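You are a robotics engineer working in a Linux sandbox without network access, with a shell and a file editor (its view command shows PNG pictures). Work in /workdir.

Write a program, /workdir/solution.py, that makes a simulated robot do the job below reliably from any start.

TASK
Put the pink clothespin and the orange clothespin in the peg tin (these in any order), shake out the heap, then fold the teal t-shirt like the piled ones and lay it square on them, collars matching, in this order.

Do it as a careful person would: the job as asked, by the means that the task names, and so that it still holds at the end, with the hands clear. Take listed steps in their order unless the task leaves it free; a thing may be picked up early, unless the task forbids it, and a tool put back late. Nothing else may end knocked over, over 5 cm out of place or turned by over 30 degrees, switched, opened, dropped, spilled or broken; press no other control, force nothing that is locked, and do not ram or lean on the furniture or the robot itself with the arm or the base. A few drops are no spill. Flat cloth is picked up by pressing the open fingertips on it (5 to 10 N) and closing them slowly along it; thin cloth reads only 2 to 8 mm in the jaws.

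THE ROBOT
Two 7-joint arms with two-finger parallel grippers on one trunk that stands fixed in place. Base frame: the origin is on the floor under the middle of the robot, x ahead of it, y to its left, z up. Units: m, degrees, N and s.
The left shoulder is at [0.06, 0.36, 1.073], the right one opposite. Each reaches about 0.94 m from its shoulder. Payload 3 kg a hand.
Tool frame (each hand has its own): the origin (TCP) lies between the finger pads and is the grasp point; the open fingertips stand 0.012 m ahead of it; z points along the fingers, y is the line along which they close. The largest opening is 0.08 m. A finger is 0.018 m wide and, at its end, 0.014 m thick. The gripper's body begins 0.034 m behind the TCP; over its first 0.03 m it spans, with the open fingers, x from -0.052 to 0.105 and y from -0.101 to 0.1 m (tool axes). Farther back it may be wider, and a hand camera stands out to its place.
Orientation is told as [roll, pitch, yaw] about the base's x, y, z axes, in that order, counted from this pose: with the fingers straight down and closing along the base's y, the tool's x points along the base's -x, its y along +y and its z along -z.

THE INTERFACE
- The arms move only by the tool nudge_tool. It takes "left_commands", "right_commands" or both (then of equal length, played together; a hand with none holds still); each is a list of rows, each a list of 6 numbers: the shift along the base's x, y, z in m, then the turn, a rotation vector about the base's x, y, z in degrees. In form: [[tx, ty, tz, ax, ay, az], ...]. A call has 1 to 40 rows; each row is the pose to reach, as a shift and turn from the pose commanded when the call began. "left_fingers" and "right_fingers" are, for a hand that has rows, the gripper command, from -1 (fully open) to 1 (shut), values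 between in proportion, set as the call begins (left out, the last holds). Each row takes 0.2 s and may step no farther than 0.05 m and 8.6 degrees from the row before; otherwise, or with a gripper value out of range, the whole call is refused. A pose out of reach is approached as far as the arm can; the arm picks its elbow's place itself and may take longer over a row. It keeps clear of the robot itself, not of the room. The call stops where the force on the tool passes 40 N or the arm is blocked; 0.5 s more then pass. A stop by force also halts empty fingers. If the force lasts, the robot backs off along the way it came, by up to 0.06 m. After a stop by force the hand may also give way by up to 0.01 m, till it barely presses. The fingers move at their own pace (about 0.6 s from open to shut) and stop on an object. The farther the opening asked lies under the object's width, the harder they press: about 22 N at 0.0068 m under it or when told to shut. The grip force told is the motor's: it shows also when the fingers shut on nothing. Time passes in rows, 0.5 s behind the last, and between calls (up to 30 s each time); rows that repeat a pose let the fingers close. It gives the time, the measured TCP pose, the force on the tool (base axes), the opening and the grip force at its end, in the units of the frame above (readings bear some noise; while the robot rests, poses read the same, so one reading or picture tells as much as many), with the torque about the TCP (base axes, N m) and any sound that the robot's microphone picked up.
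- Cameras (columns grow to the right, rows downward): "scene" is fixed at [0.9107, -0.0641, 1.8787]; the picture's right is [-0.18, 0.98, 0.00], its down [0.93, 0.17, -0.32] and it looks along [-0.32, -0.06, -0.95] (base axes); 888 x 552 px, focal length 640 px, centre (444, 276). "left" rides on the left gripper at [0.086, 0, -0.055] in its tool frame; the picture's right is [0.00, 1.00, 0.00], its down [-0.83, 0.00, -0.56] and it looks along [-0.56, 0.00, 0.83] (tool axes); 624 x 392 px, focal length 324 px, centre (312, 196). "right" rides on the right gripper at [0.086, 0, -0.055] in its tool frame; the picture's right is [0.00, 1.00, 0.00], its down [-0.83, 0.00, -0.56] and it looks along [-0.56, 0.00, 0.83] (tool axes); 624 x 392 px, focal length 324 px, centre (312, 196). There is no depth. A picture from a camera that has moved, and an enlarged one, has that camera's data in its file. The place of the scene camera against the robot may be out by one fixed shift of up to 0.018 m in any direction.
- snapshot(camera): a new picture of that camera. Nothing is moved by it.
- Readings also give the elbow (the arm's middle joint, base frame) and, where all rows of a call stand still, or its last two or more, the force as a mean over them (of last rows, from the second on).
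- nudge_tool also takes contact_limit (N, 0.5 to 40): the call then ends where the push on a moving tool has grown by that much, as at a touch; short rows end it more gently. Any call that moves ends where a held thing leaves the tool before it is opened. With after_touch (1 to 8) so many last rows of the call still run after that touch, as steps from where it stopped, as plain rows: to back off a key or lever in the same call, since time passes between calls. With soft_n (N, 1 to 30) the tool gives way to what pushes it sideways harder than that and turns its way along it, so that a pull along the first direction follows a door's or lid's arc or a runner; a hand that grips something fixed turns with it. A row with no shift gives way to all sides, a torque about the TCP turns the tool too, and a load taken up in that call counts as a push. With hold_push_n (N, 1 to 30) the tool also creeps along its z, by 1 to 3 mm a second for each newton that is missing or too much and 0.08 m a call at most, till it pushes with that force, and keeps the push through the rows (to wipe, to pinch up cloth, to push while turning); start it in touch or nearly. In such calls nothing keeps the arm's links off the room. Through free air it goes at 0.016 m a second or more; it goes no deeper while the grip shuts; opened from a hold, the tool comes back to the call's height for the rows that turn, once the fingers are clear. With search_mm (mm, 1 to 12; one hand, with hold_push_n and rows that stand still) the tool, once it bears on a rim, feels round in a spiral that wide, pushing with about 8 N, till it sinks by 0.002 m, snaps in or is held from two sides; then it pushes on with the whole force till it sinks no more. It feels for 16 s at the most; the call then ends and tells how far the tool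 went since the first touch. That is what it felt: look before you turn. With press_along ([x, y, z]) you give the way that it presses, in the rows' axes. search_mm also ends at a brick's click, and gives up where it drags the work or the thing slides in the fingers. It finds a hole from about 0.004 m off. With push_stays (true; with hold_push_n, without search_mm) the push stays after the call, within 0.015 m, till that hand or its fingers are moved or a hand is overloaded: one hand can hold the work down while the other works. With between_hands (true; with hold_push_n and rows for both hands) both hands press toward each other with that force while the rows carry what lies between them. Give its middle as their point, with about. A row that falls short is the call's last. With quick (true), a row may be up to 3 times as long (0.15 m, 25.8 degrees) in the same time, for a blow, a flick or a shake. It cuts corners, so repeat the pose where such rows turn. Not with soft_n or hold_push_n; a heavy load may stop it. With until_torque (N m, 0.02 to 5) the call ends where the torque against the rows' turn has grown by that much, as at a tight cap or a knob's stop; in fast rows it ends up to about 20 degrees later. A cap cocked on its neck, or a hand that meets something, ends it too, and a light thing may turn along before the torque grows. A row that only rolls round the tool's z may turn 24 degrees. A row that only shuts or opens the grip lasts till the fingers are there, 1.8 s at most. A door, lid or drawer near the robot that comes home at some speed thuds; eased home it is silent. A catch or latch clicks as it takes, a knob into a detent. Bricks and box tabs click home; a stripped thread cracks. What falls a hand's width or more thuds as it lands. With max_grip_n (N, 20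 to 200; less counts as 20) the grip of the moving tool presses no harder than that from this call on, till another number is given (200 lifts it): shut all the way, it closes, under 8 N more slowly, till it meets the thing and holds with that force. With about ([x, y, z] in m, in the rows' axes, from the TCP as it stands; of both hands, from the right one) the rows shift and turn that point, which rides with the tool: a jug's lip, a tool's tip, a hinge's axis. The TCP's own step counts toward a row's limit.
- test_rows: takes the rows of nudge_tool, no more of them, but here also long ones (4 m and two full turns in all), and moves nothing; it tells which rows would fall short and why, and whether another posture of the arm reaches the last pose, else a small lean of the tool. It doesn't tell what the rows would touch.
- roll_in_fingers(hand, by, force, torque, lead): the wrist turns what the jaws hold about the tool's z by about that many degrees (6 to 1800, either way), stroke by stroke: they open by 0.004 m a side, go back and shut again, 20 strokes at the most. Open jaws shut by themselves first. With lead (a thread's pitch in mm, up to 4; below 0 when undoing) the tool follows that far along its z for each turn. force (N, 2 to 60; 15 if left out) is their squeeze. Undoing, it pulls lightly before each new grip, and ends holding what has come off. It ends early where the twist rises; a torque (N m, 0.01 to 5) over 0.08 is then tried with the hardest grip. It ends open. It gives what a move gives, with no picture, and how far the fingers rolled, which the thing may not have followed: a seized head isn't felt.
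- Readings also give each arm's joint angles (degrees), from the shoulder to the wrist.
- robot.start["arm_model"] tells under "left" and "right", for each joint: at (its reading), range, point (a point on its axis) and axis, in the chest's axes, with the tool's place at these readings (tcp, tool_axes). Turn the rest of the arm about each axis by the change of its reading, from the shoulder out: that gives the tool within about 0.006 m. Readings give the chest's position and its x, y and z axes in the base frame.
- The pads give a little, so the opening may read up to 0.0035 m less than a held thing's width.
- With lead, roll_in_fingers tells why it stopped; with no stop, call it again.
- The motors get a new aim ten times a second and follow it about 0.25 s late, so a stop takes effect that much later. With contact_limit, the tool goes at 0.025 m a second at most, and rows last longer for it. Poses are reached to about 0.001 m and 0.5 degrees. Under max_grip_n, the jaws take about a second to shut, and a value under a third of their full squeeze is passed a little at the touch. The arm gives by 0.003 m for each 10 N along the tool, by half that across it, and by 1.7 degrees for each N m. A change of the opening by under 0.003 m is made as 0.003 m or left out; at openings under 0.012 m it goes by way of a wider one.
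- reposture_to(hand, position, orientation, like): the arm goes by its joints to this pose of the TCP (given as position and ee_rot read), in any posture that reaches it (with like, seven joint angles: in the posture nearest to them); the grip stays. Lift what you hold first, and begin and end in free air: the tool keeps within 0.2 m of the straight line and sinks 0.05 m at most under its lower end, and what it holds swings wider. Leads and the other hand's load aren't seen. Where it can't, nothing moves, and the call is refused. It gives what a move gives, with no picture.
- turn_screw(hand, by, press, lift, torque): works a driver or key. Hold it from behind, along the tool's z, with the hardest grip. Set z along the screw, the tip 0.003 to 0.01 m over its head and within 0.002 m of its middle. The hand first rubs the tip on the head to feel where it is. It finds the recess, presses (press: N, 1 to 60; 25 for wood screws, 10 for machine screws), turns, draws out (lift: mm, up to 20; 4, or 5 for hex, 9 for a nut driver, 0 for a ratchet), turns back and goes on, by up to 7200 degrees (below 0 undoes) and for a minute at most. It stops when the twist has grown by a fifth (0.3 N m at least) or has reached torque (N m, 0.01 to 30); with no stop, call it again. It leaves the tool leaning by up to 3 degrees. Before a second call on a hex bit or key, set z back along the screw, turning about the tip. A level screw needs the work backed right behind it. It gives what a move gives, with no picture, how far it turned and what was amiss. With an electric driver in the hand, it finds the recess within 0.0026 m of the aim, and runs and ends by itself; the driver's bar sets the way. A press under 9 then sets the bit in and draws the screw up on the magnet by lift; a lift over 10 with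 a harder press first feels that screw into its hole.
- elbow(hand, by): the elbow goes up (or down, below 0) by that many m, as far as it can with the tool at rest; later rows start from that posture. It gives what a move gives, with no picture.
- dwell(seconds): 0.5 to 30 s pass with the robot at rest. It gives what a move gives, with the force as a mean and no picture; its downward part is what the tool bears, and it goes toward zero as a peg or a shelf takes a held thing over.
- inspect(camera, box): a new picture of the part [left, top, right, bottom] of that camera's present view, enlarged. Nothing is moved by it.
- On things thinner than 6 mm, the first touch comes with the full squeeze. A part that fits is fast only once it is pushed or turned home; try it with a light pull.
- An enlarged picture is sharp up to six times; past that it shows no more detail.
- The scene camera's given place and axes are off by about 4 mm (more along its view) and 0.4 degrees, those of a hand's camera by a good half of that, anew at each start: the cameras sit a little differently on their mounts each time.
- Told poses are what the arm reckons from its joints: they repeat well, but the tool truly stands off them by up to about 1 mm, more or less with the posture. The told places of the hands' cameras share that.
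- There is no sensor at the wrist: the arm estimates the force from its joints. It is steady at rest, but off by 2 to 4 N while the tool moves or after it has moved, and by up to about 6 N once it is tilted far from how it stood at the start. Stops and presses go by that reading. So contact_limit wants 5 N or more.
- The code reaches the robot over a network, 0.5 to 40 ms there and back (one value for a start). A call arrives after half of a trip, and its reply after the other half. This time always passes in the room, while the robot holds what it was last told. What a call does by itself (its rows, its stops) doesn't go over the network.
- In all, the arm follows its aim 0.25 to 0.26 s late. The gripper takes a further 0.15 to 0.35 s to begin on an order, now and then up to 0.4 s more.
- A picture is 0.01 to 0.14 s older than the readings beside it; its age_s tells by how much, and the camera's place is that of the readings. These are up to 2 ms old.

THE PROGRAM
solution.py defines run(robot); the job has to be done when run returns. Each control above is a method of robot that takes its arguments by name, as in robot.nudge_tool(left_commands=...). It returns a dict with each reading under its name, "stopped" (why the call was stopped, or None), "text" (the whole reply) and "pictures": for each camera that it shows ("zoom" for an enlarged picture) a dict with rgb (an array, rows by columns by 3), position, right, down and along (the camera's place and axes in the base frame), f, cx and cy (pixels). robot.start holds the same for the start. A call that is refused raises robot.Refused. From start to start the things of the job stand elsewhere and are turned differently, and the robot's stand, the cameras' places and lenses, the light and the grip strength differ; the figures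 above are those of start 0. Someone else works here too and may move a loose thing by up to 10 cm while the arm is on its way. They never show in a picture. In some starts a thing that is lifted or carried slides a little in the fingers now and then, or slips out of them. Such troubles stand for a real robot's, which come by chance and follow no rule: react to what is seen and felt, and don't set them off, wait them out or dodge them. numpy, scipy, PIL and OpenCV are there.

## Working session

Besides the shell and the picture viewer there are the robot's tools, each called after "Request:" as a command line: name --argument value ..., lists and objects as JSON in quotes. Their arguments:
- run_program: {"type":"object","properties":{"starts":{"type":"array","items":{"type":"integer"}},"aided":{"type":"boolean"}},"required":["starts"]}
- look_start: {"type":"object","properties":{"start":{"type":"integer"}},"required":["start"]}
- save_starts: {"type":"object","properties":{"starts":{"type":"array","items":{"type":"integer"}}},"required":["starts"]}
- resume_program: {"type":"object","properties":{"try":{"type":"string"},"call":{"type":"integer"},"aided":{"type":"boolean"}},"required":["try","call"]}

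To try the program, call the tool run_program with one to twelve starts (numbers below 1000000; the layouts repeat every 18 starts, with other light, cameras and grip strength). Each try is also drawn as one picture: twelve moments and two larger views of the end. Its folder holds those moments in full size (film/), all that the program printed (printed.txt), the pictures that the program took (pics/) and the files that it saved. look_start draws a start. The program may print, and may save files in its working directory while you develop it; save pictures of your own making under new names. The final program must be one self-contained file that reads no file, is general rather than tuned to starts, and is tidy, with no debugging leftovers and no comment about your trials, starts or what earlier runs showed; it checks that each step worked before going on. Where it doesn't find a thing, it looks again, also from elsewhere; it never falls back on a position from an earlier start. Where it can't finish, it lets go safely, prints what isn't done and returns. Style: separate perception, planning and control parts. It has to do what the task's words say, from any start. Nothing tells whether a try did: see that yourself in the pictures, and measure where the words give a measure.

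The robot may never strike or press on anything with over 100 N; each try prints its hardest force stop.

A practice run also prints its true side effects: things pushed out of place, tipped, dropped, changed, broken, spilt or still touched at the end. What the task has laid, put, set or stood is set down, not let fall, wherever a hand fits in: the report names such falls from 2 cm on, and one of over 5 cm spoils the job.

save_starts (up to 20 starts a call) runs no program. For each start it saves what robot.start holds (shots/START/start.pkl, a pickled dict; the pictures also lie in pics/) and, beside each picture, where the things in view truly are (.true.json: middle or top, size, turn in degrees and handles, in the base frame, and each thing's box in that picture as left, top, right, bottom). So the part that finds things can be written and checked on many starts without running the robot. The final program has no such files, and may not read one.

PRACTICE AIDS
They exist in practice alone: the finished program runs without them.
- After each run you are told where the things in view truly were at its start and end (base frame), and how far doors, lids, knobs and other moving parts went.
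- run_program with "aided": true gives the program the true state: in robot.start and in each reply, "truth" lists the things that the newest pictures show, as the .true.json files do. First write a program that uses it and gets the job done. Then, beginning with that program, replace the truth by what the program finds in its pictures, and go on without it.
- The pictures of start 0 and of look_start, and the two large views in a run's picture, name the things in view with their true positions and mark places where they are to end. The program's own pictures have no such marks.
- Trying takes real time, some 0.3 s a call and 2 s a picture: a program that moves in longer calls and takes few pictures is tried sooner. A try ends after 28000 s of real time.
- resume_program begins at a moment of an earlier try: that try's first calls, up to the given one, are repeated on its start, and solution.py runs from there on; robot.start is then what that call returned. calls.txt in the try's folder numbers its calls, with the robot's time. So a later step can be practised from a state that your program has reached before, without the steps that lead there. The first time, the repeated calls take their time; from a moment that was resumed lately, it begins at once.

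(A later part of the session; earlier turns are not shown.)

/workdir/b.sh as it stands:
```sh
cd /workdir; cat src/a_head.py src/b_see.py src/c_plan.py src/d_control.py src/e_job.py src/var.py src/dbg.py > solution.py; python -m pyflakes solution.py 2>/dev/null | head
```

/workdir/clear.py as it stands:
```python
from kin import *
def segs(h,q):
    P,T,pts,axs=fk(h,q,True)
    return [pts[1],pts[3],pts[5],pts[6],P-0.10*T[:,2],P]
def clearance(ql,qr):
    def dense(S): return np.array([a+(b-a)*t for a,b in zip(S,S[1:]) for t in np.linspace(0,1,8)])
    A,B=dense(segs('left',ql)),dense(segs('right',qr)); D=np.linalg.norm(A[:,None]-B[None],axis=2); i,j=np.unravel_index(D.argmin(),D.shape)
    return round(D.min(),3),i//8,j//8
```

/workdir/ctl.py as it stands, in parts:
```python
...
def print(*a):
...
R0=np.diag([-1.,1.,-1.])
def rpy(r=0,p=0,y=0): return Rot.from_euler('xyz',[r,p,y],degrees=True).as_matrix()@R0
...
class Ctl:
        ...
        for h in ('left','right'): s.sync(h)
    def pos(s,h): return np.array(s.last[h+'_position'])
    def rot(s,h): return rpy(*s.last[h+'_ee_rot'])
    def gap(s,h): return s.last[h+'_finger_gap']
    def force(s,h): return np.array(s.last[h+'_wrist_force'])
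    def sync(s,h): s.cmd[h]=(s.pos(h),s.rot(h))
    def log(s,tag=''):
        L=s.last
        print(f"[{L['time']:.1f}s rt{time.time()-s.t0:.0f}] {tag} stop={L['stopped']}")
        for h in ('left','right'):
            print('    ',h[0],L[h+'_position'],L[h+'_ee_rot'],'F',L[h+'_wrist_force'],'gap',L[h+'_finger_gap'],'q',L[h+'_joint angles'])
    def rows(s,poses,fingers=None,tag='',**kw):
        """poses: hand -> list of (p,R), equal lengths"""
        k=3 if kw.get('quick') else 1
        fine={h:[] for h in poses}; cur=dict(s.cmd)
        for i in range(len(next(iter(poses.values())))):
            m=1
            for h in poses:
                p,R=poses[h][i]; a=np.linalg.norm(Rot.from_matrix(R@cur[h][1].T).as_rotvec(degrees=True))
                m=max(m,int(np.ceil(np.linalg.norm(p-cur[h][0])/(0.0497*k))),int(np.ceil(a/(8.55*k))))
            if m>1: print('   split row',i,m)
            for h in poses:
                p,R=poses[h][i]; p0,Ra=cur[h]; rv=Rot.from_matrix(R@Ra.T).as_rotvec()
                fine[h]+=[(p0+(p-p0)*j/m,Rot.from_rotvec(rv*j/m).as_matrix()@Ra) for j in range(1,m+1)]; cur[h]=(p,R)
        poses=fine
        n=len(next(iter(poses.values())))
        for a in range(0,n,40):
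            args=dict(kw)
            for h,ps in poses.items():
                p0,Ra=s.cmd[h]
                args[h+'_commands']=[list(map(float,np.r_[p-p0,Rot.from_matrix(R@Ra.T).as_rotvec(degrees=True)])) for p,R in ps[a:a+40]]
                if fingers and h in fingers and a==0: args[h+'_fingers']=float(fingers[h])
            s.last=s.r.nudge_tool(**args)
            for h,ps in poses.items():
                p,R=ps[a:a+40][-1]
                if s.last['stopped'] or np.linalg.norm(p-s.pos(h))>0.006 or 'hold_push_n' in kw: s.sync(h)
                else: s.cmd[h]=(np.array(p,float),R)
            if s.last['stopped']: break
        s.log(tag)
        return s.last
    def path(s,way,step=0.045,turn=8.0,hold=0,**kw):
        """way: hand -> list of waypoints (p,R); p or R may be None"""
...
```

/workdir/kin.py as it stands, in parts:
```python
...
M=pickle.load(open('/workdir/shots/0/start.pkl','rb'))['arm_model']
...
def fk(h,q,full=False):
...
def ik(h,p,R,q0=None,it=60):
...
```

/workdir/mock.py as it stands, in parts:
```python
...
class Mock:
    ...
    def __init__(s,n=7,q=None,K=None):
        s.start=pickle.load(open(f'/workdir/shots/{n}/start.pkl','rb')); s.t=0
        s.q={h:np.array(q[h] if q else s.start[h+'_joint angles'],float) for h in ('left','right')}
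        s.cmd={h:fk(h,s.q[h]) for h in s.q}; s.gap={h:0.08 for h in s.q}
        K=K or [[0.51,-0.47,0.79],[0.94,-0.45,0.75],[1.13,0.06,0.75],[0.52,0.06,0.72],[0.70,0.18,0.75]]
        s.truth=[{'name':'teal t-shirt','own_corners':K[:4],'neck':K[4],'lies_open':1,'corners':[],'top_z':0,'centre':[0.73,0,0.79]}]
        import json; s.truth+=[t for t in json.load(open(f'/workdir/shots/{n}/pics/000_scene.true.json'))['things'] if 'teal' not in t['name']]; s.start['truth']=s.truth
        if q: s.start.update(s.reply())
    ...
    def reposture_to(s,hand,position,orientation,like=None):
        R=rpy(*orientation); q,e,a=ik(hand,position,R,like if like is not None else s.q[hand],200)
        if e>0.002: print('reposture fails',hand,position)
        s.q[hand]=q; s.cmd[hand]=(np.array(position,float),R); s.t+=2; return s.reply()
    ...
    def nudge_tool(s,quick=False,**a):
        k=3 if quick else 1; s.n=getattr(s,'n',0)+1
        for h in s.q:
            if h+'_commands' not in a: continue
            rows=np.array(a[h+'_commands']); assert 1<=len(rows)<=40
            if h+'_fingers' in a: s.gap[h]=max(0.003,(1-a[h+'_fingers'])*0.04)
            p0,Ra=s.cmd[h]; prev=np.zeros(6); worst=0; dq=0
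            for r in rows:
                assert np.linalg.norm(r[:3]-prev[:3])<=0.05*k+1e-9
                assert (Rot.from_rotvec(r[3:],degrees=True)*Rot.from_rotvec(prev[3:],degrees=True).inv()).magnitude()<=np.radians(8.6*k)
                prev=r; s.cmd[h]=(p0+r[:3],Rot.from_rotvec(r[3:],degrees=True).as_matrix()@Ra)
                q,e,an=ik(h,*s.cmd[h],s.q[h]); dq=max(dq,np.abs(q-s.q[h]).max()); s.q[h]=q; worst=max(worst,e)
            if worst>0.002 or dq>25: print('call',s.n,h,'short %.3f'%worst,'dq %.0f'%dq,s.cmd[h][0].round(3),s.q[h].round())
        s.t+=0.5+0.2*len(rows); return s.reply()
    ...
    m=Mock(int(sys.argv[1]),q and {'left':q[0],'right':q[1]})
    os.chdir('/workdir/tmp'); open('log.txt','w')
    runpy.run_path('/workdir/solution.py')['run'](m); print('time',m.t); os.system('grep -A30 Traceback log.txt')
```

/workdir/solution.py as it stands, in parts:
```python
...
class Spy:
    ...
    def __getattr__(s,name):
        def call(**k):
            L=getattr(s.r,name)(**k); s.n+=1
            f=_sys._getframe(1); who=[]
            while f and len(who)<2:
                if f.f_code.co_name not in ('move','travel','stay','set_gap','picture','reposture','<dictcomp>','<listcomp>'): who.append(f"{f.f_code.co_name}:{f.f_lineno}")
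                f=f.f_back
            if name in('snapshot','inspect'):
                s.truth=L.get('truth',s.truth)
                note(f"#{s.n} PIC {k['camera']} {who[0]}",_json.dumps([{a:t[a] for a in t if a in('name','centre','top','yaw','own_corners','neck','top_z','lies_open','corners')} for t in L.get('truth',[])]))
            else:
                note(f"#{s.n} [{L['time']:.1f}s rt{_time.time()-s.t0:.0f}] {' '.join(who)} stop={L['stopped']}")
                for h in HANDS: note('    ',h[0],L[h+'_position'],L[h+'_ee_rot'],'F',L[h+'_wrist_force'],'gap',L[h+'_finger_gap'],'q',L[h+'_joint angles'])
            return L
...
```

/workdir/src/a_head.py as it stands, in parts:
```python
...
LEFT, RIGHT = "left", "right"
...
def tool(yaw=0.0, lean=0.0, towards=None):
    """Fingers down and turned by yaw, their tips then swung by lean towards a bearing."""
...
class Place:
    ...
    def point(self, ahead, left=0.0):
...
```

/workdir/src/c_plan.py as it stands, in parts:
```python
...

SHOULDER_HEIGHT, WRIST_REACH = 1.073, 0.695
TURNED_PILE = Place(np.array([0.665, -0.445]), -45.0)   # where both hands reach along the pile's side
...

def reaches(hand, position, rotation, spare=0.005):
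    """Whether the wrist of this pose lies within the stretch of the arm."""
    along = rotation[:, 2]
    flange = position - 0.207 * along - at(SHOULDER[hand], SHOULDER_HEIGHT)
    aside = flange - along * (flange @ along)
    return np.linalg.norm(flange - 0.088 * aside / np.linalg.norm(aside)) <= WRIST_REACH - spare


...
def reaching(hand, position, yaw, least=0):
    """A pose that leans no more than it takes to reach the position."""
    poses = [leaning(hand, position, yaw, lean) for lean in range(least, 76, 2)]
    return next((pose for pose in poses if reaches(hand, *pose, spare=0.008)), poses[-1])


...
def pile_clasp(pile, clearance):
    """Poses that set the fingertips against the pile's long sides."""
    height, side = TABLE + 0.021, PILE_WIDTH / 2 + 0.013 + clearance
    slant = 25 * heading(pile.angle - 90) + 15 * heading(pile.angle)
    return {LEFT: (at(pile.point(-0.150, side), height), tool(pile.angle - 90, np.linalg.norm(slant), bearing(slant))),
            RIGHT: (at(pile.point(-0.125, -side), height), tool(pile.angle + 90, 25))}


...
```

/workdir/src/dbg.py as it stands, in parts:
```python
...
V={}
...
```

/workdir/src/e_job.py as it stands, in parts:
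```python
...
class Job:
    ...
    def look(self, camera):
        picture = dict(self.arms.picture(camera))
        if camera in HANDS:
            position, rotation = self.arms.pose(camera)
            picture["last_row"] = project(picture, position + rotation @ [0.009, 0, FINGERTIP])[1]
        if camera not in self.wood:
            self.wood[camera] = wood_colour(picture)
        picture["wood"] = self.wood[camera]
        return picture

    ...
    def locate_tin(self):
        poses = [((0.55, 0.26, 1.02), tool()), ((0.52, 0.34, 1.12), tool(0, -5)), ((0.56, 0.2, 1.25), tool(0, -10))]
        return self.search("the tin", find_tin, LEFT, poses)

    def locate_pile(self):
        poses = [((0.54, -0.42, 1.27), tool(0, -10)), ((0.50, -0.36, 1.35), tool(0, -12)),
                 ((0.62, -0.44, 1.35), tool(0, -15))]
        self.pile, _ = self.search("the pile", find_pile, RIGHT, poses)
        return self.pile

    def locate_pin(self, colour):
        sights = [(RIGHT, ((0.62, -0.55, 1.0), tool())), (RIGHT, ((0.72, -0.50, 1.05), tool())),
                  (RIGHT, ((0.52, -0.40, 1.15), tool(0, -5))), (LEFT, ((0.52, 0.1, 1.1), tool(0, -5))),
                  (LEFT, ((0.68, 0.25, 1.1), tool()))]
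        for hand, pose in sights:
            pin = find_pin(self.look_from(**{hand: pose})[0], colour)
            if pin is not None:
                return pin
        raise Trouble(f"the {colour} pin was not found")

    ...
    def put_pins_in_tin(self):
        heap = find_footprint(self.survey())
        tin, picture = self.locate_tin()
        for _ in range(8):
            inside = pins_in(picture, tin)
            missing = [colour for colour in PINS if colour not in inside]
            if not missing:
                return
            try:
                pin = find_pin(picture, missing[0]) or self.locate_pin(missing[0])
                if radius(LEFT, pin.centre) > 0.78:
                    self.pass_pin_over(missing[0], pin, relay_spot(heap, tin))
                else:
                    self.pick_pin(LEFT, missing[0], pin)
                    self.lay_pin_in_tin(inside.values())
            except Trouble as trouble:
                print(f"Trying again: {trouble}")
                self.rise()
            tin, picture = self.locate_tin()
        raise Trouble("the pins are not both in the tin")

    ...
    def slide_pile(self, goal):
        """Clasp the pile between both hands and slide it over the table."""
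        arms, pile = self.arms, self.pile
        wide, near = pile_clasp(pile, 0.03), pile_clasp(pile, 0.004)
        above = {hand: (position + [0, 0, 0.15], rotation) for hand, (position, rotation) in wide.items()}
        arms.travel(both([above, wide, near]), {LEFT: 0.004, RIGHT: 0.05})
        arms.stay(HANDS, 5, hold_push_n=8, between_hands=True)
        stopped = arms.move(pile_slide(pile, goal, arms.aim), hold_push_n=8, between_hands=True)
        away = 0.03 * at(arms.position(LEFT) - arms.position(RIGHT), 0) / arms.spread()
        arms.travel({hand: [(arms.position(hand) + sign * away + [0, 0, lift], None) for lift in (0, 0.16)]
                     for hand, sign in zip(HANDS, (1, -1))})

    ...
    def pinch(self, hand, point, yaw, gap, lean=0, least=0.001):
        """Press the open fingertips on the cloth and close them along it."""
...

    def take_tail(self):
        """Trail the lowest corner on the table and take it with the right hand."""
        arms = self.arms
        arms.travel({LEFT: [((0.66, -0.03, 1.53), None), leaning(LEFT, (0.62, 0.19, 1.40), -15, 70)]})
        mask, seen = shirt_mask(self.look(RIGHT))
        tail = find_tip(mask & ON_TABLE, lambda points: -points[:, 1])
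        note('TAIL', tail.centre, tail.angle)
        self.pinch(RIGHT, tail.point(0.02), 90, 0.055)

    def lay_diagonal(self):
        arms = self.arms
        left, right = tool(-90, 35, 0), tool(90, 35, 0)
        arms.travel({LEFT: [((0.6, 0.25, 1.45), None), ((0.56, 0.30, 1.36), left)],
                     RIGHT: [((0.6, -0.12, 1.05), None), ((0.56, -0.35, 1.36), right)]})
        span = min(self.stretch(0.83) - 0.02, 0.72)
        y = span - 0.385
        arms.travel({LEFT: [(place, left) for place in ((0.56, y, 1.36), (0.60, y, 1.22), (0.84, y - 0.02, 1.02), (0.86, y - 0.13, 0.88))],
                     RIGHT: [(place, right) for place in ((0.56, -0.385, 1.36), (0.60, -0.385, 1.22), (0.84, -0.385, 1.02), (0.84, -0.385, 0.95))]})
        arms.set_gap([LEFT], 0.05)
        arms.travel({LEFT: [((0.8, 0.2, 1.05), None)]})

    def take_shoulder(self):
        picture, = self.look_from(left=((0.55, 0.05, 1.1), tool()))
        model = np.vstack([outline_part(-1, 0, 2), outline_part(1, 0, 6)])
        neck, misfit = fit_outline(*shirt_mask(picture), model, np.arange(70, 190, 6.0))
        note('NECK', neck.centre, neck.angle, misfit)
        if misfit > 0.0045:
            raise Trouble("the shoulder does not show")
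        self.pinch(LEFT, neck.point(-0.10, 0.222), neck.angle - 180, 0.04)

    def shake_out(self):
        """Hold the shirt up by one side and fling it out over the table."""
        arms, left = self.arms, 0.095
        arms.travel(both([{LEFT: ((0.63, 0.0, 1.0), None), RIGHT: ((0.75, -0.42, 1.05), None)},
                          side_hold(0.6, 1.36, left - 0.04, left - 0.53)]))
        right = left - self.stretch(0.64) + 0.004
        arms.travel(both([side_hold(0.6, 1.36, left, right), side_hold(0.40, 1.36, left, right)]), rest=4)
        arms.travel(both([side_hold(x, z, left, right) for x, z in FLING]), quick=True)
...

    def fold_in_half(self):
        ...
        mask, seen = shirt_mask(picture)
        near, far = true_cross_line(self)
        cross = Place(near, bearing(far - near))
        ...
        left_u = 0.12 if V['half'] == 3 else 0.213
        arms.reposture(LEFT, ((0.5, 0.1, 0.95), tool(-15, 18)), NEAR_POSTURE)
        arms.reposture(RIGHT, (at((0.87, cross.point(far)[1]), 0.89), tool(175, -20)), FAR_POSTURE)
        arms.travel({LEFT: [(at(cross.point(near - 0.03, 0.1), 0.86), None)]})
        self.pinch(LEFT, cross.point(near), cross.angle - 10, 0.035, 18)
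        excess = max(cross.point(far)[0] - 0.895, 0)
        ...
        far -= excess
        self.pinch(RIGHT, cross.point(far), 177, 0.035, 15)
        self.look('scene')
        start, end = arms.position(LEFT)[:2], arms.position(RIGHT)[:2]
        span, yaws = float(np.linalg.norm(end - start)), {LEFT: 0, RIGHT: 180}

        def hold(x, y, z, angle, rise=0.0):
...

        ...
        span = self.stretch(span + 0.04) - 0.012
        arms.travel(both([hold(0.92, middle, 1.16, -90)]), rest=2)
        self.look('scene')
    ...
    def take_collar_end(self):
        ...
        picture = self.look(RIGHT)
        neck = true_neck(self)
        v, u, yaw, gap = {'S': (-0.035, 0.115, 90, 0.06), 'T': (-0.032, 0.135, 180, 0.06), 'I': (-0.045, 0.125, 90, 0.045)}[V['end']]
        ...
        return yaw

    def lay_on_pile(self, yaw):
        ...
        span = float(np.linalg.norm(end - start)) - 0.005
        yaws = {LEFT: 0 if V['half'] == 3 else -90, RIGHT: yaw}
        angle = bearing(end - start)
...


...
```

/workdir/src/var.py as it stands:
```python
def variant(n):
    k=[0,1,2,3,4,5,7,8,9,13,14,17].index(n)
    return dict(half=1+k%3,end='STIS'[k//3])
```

```bash
cd /workdir && sed -i 's/cross.angle - 10, 0.035, 18/cross.angle - 10, 0.045, 18/; s/177, 0.035, 15/177, 0.045, 15/' src/e_job.py && cat > mock2.py <<'E'
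"""kinematic dry run with faked perception: prints rows out of reach, joint jumps, and arm clearances"""
import sys,types,numpy as np,pickle,os,traceback
from kin import *
from ctl import R0
from clear import clearance
class Refused(Exception): pass
def who():
    f=sys._getframe(2); w=[]
    while f and len(w)<2:
        if f.f_code.co_filename=='solution.py' and f.f_code.co_name not in('move','travel','stay','set_gap','call','reposture'): w.append(f"{f.f_code.co_name}:{f.f_lineno}")
        f=f.f_back
    return ' '.join(w)
def stack():
    f=sys._getframe(1); w=[]
    while f: w.append(f.f_code.co_name); f=f.f_back
    return w
class Mock:
    Refused=Refused
    def __init__(s,n):
        s.start=pickle.load(open(f'/workdir/shots/{n}/start.pkl','rb')); s.t=0; s.n=0
        s.q={h:np.array(s.start[h+'_joint angles'],float) for h in ('left','right')}
        s.cmd={h:fk(h,s.q[h]) for h in s.q}; s.gap={h:0.08 for h in s.q}; s.F={h:[0,0,0] for h in s.q}; s.stop=None; s.marks={}
    def reply(s):
        d=dict(s.start); d.update(time=s.t,stopped=s.stop,truth=[]); s.stop=None
        for h in s.q:
            P,T=fk(h,s.q[h]); d[h+'_position']=P.round(4).tolist(); d[h+'_ee_rot']=Rot.from_matrix(T@R0).as_euler("xyz",degrees=True).round(2).tolist(); d[h+'_joint angles']=s.q[h].round().tolist(); d[h+'_finger_gap']=s.gap[h]; d[h+'_wrist_force']=s.F[h]
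        return d
    def snapshot(s,camera): return s.reply()
    def reposture_to(s,hand,position,orientation,like=None):
        R=rpy(*orientation); q,e,a=ik(hand,position,R,like if like is not None else s.q[hand],200)
        if e>0.002: print('reposture fails',hand,position,who())
        s.q[hand]=q; s.cmd[hand]=(np.array(position,float),R); s.t+=4; print('  repost',hand,q.round(),clearance(s.q['left'],s.q['right'])); return s.reply()
    def dwell(s,seconds): s.t+=seconds; return s.reply()
    def nudge_tool(s,quick=False,**a):
        k=3 if quick else 1; s.n+=1; H=[h for h in s.q if h+'_commands' in a]; st=stack()
        for w in st:
            if w in STEPS: s.marks.setdefault(w,round(s.t))
        rows={h:np.array(a[h+'_commands']) for h in H}; n=len(rows[H[0]]); assert 1<=n<=40
        base=dict(s.cmd); prev={h:np.zeros(6) for h in H}; worst={h:0 for h in H}; dq={h:0 for h in H}; cl=(9,)
        for h in H:
            s.F[h]=[0,0,0]
            if h+'_fingers' in a: s.gap[h]=max(0.012 if 'pick_pin' in st else 0.0065,(1-a[h+'_fingers'])*0.04)
        if 'stretch' in st:
            d=np.linalg.norm(base['left'][0]-base['right'][0]); want=0.76 if 'lay_diagonal' in st else 0.56 if 'shake_out' in st else d+0.01
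            for h in H: rows[h]=rows[h]*(want-d)/2/np.linalg.norm(rows[h][-1,:3])
            s.stop='contact'
        for i in range(n):
            for h in H:
                r=rows[h][i]; p0,Ra=base[h]
                assert np.linalg.norm(r[:3]-prev[h][:3])<=0.05*k+1e-9
                assert (Rot.from_rotvec(r[3:],degrees=True)*Rot.from_rotvec(prev[h][3:],degrees=True).inv()).magnitude()<=np.radians(8.6*k)
                prev[h]=r; p=p0+r[:3]
                if 'hold_push_n' in a and 'between_hands' not in a:
                    s.F[h]=(-8*Ra[:,2]).tolist()
                    if n>1: p=p+0.014*Ra[:,2]
                s.cmd[h]=(p,Rot.from_rotvec(r[3:],degrees=True).as_matrix()@Ra)
                q,e,an=ik(h,*s.cmd[h],s.q[h]); dq[h]=max(dq[h],np.abs(q-s.q[h]).max()); s.q[h]=q; worst[h]=max(worst[h],e,an/1000)
            cl=min(cl,clearance(s.q['left'],s.q['right']))
        for h in H:
            if worst[h]>0.002 or dq[h]>25*(1.6 if quick else 1) or VERB: print('call',s.n,who(),h,'short %.3f'%worst[h],'dq %.0f'%dq[h],s.cmd[h][0].round(3),s.q[h].round())
        if cl[0]<0.19: print('   clearance',who(),cl)
        s.t+=0.5+0.2*n; return s.reply()
VERB='-v' in sys.argv
STEPS='put_pins_in_tin slide_pile take_lobe take_tail lay_diagonal take_shoulder shake_out fold_in_half take_collar_end lay_on_pile'.split()
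n=int(sys.argv[1]); m=Mock(n); os.chdir('/workdir/tmp'); open('log.txt','w')
G={}; exec(compile(open('/workdir/solution.py').read(),'solution.py','exec'),G)
Place,Box,GRID=G['Place'],G['Box'],G['GRID']; A=np.array
S=dict(pin=0,pile=0)
def rect(x0,x1,y0,y1): return (GRID[...,0]>x0)&(GRID[...,0]<x1)&(GRID[...,1]>y0)&(GRID[...,1]<y1)
def dot(x,y,r): return np.linalg.norm(GRID-[x,y],axis=-1)<r
G['wood_colour']=lambda p:(0,0)
G['find_footprint']=lambda ps: dot(0.73,-0.005,0.11)|(dot(0.665,-0.10,0.03) if n in(0,1,3,7,9) else dot(0.79,0.08,0.03))
G['find_tin']=lambda p:Box(A([0.65,0.31]),80.,0.135,0.11)
def npick(): return S['pin']
G['pins_in']=lambda p,t:{c:A([0.65,0.33]) for c in ('pink','orange')[:S['pin']//2]}
def find_pin(p,c):
    if S['pin']%2: return Box(A([0.6,0.16]),0.,0.076,0.02)
    return Box(A([0.65,-0.58] if c=='pink' else [0.80,-0.58]),10.,0.076,0.02)
G['find_pin']=find_pin
lp=G['Job'].lay_pin
def lay_pin(*a): lp(*a); S['pin']+=1
G['Job'].lay_pin=lay_pin
def find_pile(p): S['pile']+=1; return Place(A([0.76,-0.38]),3.) if S['pile']==1 else Place(A([0.665,-0.445]),-44.)
G['find_pile']=find_pile
def shirt_mask(p,*a):
    st=stack(); x=0.48 if G['V'].get('half')==3 else 0.565
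    return (rect(0.64,0.68,-0.08,0.2) if 'take_tail' in st else rect(x-0.01,x+0.44,-0.48,0.2)),np.ones(GRID.shape[:2],bool)
G['shirt_mask']=shirt_mask
G['fit_outline']=lambda *a,**k:(Place(A([0.72,0.187]),131.),0.002)
G['true_cross_line']=lambda j:(A([0.58,-0.14]),A([1.0,-0.14]))
G['true_neck']=lambda j:Place(A([0.81,-0.15]),0.)
G['run'](m); print('time',m.t,m.marks); os.system('grep -A30 Traceback log.txt')
E
sh b.sh; for n in 0 4 8; do python mock2.py $n; done
```

```text
Traceback (most recent call last):
  File "solution.py", line 924, in run
    try: _run(spy)
         ~~~~^^^^^
  File "solution.py", line 878, in run
    job.fold_in_half()
    ~~~~~~~~~~~~~~~~^^
  File "solution.py", line 804, in fold_in_half
    self.pinch(RIGHT, cross.point(far), 177, 0.045, 15)
    ~~~~~~~~~~^^^^^^^^^^^^^^^^^^^^^^^^^^^^^^^^^^^^^^^^^
  File "solution.py", line 695, in pinch
    rotation = pinching(hand, spot, yaw, lean)
  File "solution.py", line 375, in pinching
    raise Trouble("the cloth lies out of reach")
Trouble: the cloth lies out of reach

{'half': 1, 'end': 'S'}
call 52 slide_pile:685 run:870 left short 0.010 dq 16 [ 0.672 -0.226  0.771] [  31.   87.   29.   29.   -1.   55. -104.]
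call 53 slide_pile:687 run:870 left short 0.010 dq 6 [ 0.691 -0.203  0.931] [  27.   71.   29.   35.    0.   65. -101.]
call 54 look_from:570 search:579 right short 0.000 dq 46 [ 0.54 -0.42  1.27] [-15.  -6.   8.  94.  -1. 102.  -7.]
call 82 look_from:570 fold_in_half:784 left short 0.000 dq 42 [ 0.5  -0.02  1.27] [108.  23. -85.  81.  23.  96.  26.]
  repost left [ 30.  -1.   0. 146. -15.  18.  29.] (np.float64(0.574), np.int64(2), np.int64(4))
  repost right [   2.   62.   24.   58.  -37.   48. -142.] (np.float64(0.364), np.int64(4), np.int64(1))
int(far), 177, 0.045, 15)
    ~~~~~~~~~~^^^^^^^^^^^^^^^^^^^^^^^^^^^^^^^^^^^^^^^^^
  File "solution.py", line 695, in pinch
    rotation = pinching(hand, spot, yaw, lean)
  File "solution.py", line 375, in pinching
    raise Trouble("the cloth lies out of reach")
Trouble: the cloth lies out of reach

time 143.40000000000006 {'put_pins_in_tin': 0, 'slide_pile': 64, 'take_lobe': 75, 'take_tail': 92, 'lay_diagonal': 99, 'take_shoulder': 110, 'shake_out': 116, 'fold_in_half': 127}
Traceback (most recent call last):
  File "solution.py", line 924, in run
    try: _run(spy)
         ~~~~^^^^^
  File "solution.py", line 878, in run
    job.fold_in_half()
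    ~~~~~~~~~~~~~~~~^^
  File "solution.py", line 804, in fold_in_half
    self.pinch(RIGHT, cross.point(far), 177, 0.045, 15)
    ~~~~~~~~~~^^^^^^^^^^^^^^^^^^^^^^^^^^^^^^^^^^^^^^^^^
  File "solution.py", line 695, in pinch
    rotation = pinching(hand, spot, yaw, lean)
  File "solution.py", line 375, in pinching
    raise Trouble("the cloth lies out of reach")
Trouble: the cloth lies out of reach

{'half': 2, 'end': 'T'}
call 52 slide_pile:685 run:870 left short 0.009 dq 14 [ 0.672 -0.226  0.771] [  31.   85.   28.   31.    0.   54. -104.]
call 53 slide_pile:687 run:870 left short 0.010 dq 6 [ 0.691 -0.202  0.931] [  26.   71.   29.   36.    0.   65. -101.]
call 54 look_from:570 search:579 right short 0.000 dq 46 [ 0.54 -0.42  1.27] [-24.  -6.  16.  94.   0. 102.  -8.]
call 82 look_from:570 fold_in_half:784 left short 0.000 dq 43 [ 0.5  -0.02  1.27] [107.  20. -81.  81.  20.  95.  28.]
  repost left [ 30.  -1.   0. 146. -15.  18.  29.] (np.float64(0.574), np.int64(2), np.int64(4))
  repost right [   2.   62.   24.   58.  -37.   48. -142.] (np.float64(0.364), np.int64(4), np.int64(1))
int(far), 177, 0.045, 15)
    ~~~~~~~~~~^^^^^^^^^^^^^^^^^^^^^^^^^^^^^^^^^^^^^^^^^
  File "solution.py", line 695, in pinch
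    rotation = pinching(hand, spot, yaw, lean)
  File "solution.py", line 375, in pinching
    raise Trouble("the cloth lies out of reach")
Trouble: the cloth lies out of reach

time 137.30000000000007 {'put_pins_in_tin': 0, 'slide_pile': 60, 'take_lobe': 71, 'take_tail': 85, 'lay_diagonal': 92, 'take_shoulder': 103, 'shake_out': 109, 'fold_in_half': 119}
Traceback (most recent call last):
  File "solution.py", line 924, in run
    try: _run(spy)
         ~~~~^^^^^
  File "solution.py", line 878, in run
    job.fold_in_half()
    ~~~~~~~~~~~~~~~~^^
  File "solution.py", line 804, in fold_in_half
    self.pinch(RIGHT, cross.point(far), 177, 0.045, 15)
    ~~~~~~~~~~^^^^^^^^^^^^^^^^^^^^^^^^^^^^^^^^^^^^^^^^^
  File "solution.py", line 695, in pinch
    rotation = pinching(hand, spot, yaw, lean)
  File "solution.py", line 375, in pinching
    raise Trouble("the cloth lies out of reach")
Trouble: the cloth lies out of reach

{'half': 2, 'end': 'I'}
call 52 slide_pile:685 run:870 left short 0.009 dq 15 [ 0.672 -0.226  0.771] [  30.   86.   29.   30.   -2.   55. -104.]
call 53 slide_pile:687 run:870 left short 0.010 dq 6 [ 0.691 -0.202  0.931] [  26.   71.   29.   36.    0.   65. -101.]
call 54 look_from:570 search:579 right short 0.000 dq 45 [ 0.54 -0.42  1.27] [-26.  -6.  18.  94.   0. 102.  -8.]
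call 82 look_from:570 fold_in_half:784 left short 0.000 dq 43 [ 0.5  -0.02  1.27] [107.  20. -81.  81.  19.  95.  28.]
  repost left [ 30.  -1.   0. 146. -15.  18.  29.] (np.float64(0.568), np.int64(1), np.int64(0))
  repost right [   2.   62.   24.   58.  -37.   48. -142.] (np.float64(0.364), np.int64(4), np.int64(1))
int(far), 177, 0.045, 15)
    ~~~~~~~~~~^^^^^^^^^^^^^^^^^^^^^^^^^^^^^^^^^^^^^^^^^
  File "solution.py", line 695, in pinch
    rotation = pinching(hand, spot, yaw, lean)
  File "solution.py", line 375, in pinching
    raise Trouble("the cloth lies out of reach")
Trouble: the cloth lies out of reach

time 137.30000000000007 {'put_pins_in_tin': 0, 'slide_pile': 60, 'take_lobe': 71, 'take_tail': 85, 'lay_diagonal': 92, 'take_shoulder': 103, 'shake_out': 109, 'fold_in_half': 119}
```

```bash
cd /workdir && cat > tmp/q6.py <<'E'
import sys; sys.path.insert(0,'.')
from kin import *
exec(open('src/a_head.py').read()+open('src/b_see.py').read()+open('src/c_plan.py').read())
print(M['right']['range'])
for lean in (15,20,25,30,35,40,45):
    R=tool(177,-lean); out=[]
    for x in np.arange(0.84,0.95,0.005):
        p=np.array([x,-0.14,0.75])-0.012*R[:,2]
        q,e,a=ik('right',p,R,[6,80,22,40,-34,50,-147],200); out.append((x,reaches('right',p,R,0.005),reaches('right',p,R,0.0),e<0.001))
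    print(lean,[max([o[0] for o in out if o[k]],default=0).round(3) for k in (1,2,3)])
E
python tmp/q6.py; grep -h " r \[0.[89]" runs/01[2356]_start7/log.txt | awk '{print}' | grep "0\.7[56][0-9]*\]" | head
```

```text
[[-164.0, 164.0], [-99.0, 99.0], [-164.0, 164.0], [6.0, 174.0], [-164.0, 164.0], [-33.0, 179.0], [-209.0, 119.0]]
15 [np.float64(0.845), np.float64(0.85), np.float64(0.875)]
20 [np.float64(0.855), np.float64(0.86), np.float64(0.89)]
25 [np.float64(0.87), np.float64(0.875), np.float64(0.9)]
30 [np.float64(0.875), np.float64(0.885), np.float64(0.91)]
35 [np.float64(0.885), np.float64(0.89), np.float64(0.92)]
40 [np.float64(0.89), np.float64(0.895), np.float64(0.925)]
45 [np.float64(0.895), np.float64(0.9), np.float64(0.93)]
     r [0.8623, -0.1714, 0.768] [0.3, 14.8, 175.2] F [0.1, -1.4, 0.8] gap 0.0348 q [0.0, 75.1, 27.1, 51.0, -40.8, 47.1, -144.9]
     r [0.8624, -0.1727, 0.7677] [0.4, 14.8, 175.2] F [0.1, -1.4, 1.7] gap 0.0022 q [-0.2, 75.0, 27.0, 51.3, -40.9, 47.0, -144.8]
     r [0.8597, -0.1686, 0.767] [-0.2, 15.3, 174.9] F [-1.8, -0.8, 7.6] gap 0.0355 q [0.5, 73.8, 25.1, 53.2, -38.9, 45.0, -144.3]
     r [0.8604, -0.1688, 0.7672] [-0.4, 15.2, 174.9] F [-1.9, -0.7, 8.6] gap 0.002 q [0.5, 74.0, 25.2, 52.8, -38.7, 45.1, -144.7]
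     r [0.8605, -0.1689, 0.7677] [-0.4, 15.0, 174.9] F [0.3, -0.3, 1.6] gap 0.002 q [0.5, 73.9, 25.3, 52.8, -38.6, 45.4, -144.8]
     r [0.8606, -0.1689, 0.7679] [-0.3, 15.1, 174.9] F [0.1, -0.6, 0.9] gap 0.002 q [0.5, 73.9, 25.2, 52.8, -38.6, 45.3, -144.7]
     r [0.8607, -0.1689, 0.7677] [-0.4, 15.1, 174.9] F [0.0, 0.0, 1.3] gap 0.002 q [0.5, 74.0, 25.3, 52.7, -38.6, 45.4, -144.8]
     r [0.8688, -0.1613, 0.7671] [0.0, 15.1, 174.9] F [-0.9, -0.4, 7.8] gap 0.0398 q [4.6, 77.1, 21.2, 45.2, -33.0, 47.7, -147.8]
     r [0.8695, -0.1609, 0.7671] [-0.3, 15.5, 175.1] F [0.2, 1.1, 8.3] gap 0.004 q [4.4, 76.9, 21.3, 45.7, -33.0, 46.8, -147.9]
     r [0.8708, -0.1475, 0.7673] [0.1, 15.4, 175.0] F [-2.0, -0.2, 7.1] gap 0.0348 q [6.3, 79.9, 22.4, 40.0, -34.1, 49.9, -147.6]
```

```bash
cd /workdir && sed -i 's/1.073, 0.695/1.073, 0.715/; s/spare=0.005/spare=0.004/; s/spare=0.008/spare=0.026/; s/25 \* heading(pile.angle - 90) + 15 \* heading(pile.angle)/22 * heading(pile.angle - 90) + 25 * heading(pile.angle)/' src/c_plan.py && sh b.sh; for n in 0 4 9; do python mock2.py $n; done
```

```text
{'half': 1, 'end': 'S'}
call 54 look_from:570 search:579 right short 0.000 dq 46 [ 0.54 -0.42  1.27] [-15.  -6.   8.  94.  -0. 102.  -7.]
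call 62 take_tail:741 run:874 left short 0.000 dq 42 [0.62 0.19 1.4 ] [-19. -24.  34. 120.  46.  12. -32.]
  repost left [ 30.  -1.   0. 146. -15.  18.  29.] (np.float64(0.574), np.int64(2), np.int64(4))
  repost right [   2.   62.   24.   58.  -37.   48. -142.] (np.float64(0.364), np.int64(4), np.int64(1))
   clearance pinch:697 fold_in_half:804 (np.float64(0.172), np.int64(2), np.int64(1))
   clearance pinch:700 fold_in_half:804 (np.float64(0.161), np.int64(2), np.int64(1))
   clearance pinch:703 fold_in_half:804 (np.float64(0.161), np.int64(2), np.int64(1))
   clearance fold_in_half:814 run:878 (np.float64(0.172), np.int64(2), np.int64(1))
time 202.40000000000006 {'put_pins_in_tin': 0, 'slide_pile': 64, 'take_lobe': 75, 'take_tail': 92, 'lay_diagonal': 99, 'take_shoulder': 110, 'shake_out': 116, 'fold_in_half': 127, 'take_collar_end': 168, 'lay_on_pile': 177}
{'half': 2, 'end': 'T'}
call 54 look_from:570 search:579 right short 0.000 dq 46 [ 0.54 -0.42  1.27] [-24.  -6.  16.  94.   0. 102.  -8.]
  repost left [ 30.  -1.   0. 146. -15.  18.  29.] (np.float64(0.574), np.int64(2), np.int64(4))
  repost right [   2.   62.   24.   58.  -37.   48. -142.] (np.float64(0.364), np.int64(4), np.int64(1))
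time 198.30000000000004 {'put_pins_in_tin': 0, 'slide_pile': 60, 'take_lobe': 71, 'take_tail': 85, 'lay_diagonal': 92, 'take_shoulder': 103, 'shake_out': 109, 'fold_in_half': 119, 'take_collar_end': 162, 'lay_on_pile': 173}
{'half': 3, 'end': 'I'}
call 54 look_from:570 search:579 right short 0.000 dq 46 [ 0.54 -0.42  1.27] [-20.  -6.  12.  94.  -0. 102.  -8.]
call 62 take_tail:741 run:874 left short 0.000 dq 34 [0.62 0.19 1.4 ] [-15. -23.  31. 121.  41.  11. -29.]
  repost left [ 30.  -1.   0. 146. -15.  18.  29.] (np.float64(0.57), np.int64(1), np.int64(0))
  repost right [   2.   62.   24.   58.  -37.   48. -142.] (np.float64(0.364), np.int64(4), np.int64(1))
   clearance pinch:697 fold_in_half:804 (np.float64(0.172), np.int64(2), np.int64(1))
   clearance pinch:700 fold_in_half:804 (np.float64(0.162), np.int64(2), np.int64(1))
   clearance pinch:703 fold_in_half:804 (np.float64(0.162), np.int64(2), np.int64(1))
   clearance fold_in_half:814 run:878 (np.float64(0.173), np.int64(2), np.int64(1))
call 92 fold_in_half:816 run:878 left short 0.005 dq 28 [ 0.92  -0.031  1.16 ] [ 24.  68.   0.  31.  -0.   7. -66.]
time 194.30000000000007 {'put_pins_in_tin': 0, 'slide_pile': 64, 'take_lobe': 75, 'take_tail': 92, 'lay_diagonal': 99, 'take_shoulder': 110, 'shake_out': 116, 'fold_in_half': 127, 'take_collar_end': 158, 'lay_on_pile': 167}
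```

```bash
cd /workdir && python - <<'E'
s=open('src/e_job.py').read()
s=s.replace("cross.angle - 10, 0.045, 18","cross.angle - 20, 0.045, 24").replace("{LEFT: 0, RIGHT: 180}","{LEFT: -20, RIGHT: 177}").replace("{LEFT: 0 if V['half'] == 3","{LEFT: -20 if V['half'] == 3").replace("hold(0.92, middle, 1.16","hold(0.915, middle, 1.16")
s=s.replace("self.pinch(RIGHT, cross.point(far), 177,","self.pinch(RIGHT, cross.point(far), cross.angle + 177,")
open('src/e_job.py','w').write(s)
from clear import *
print(clearance([49.8,52.9,-5.5,90,-13.2,22.4,43.7],[6.3,79.9,22.4,40,-34.1,49.9,-147.6]))
E
sh b.sh; for n in 0 9; do python mock2.py $n; done
```

```text
(np.float64(0.156), np.int64(2), np.int64(1))
{'half': 1, 'end': 'S'}
call 54 look_from:570 search:579 right short 0.000 dq 46 [ 0.54 -0.42  1.27] [-15.  -6.   8.  94.  -0. 102.  -7.]
call 62 take_tail:741 run:874 left short 0.000 dq 42 [0.62 0.19 1.4 ] [-19. -24.  34. 120.  46.  12. -32.]
  repost left [ 30.  -1.   0. 146. -15.  18.  29.] (np.float64(0.574), np.int64(2), np.int64(4))
  repost right [   2.   62.   24.   58.  -37.   48. -142.] (np.float64(0.364), np.int64(4), np.int64(1))
   clearance pinch:697 fold_in_half:804 (np.float64(0.185), np.int64(2), np.int64(1))
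   clearance pinch:700 fold_in_half:804 (np.float64(0.175), np.int64(2), np.int64(1))
   clearance pinch:703 fold_in_half:804 (np.float64(0.175), np.int64(2), np.int64(1))
   clearance fold_in_half:814 run:878 (np.float64(0.183), np.int64(2), np.int64(1))
time 202.20000000000002 {'put_pins_in_tin': 0, 'slide_pile': 64, 'take_lobe': 75, 'take_tail': 92, 'lay_diagonal': 99, 'take_shoulder': 110, 'shake_out': 116, 'fold_in_half': 127, 'take_collar_end': 168, 'lay_on_pile': 177}
{'half': 3, 'end': 'I'}
call 54 look_from:570 search:579 right short 0.000 dq 46 [ 0.54 -0.42  1.27] [-20.  -6.  12.  94.  -0. 102.  -8.]
call 62 take_tail:741 run:874 left short 0.000 dq 34 [0.62 0.19 1.4 ] [-15. -23.  31. 121.  41.  11. -29.]
  repost left [ 30.  -1.   0. 146. -15.  18.  29.] (np.float64(0.57), np.int64(1), np.int64(0))
  repost right [   2.   62.   24.   58.  -37.   48. -142.] (np.float64(0.364), np.int64(4), np.int64(1))
   clearance pinch:697 fold_in_half:804 (np.float64(0.185), np.int64(2), np.int64(1))
   clearance pinch:700 fold_in_half:804 (np.float64(0.175), np.int64(2), np.int64(1))
   clearance pinch:703 fold_in_half:804 (np.float64(0.175), np.int64(2), np.int64(1))
   clearance fold_in_half:814 run:878 (np.float64(0.183), np.int64(2), np.int64(1))
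call 92 fold_in_half:816 run:878 left short 0.000 dq 27 [ 0.915 -0.031  1.16 ] [ 22.  71.   7.  27. -11.   9. -81.]
time 194.30000000000007 {'put_pins_in_tin': 0, 'slide_pile': 64, 'take_lobe': 75, 'take_tail': 92, 'lay_diagonal': 99, 'take_shoulder': 110, 'shake_out': 116, 'fold_in_half': 127, 'take_collar_end': 158, 'lay_on_pile': 167}
```

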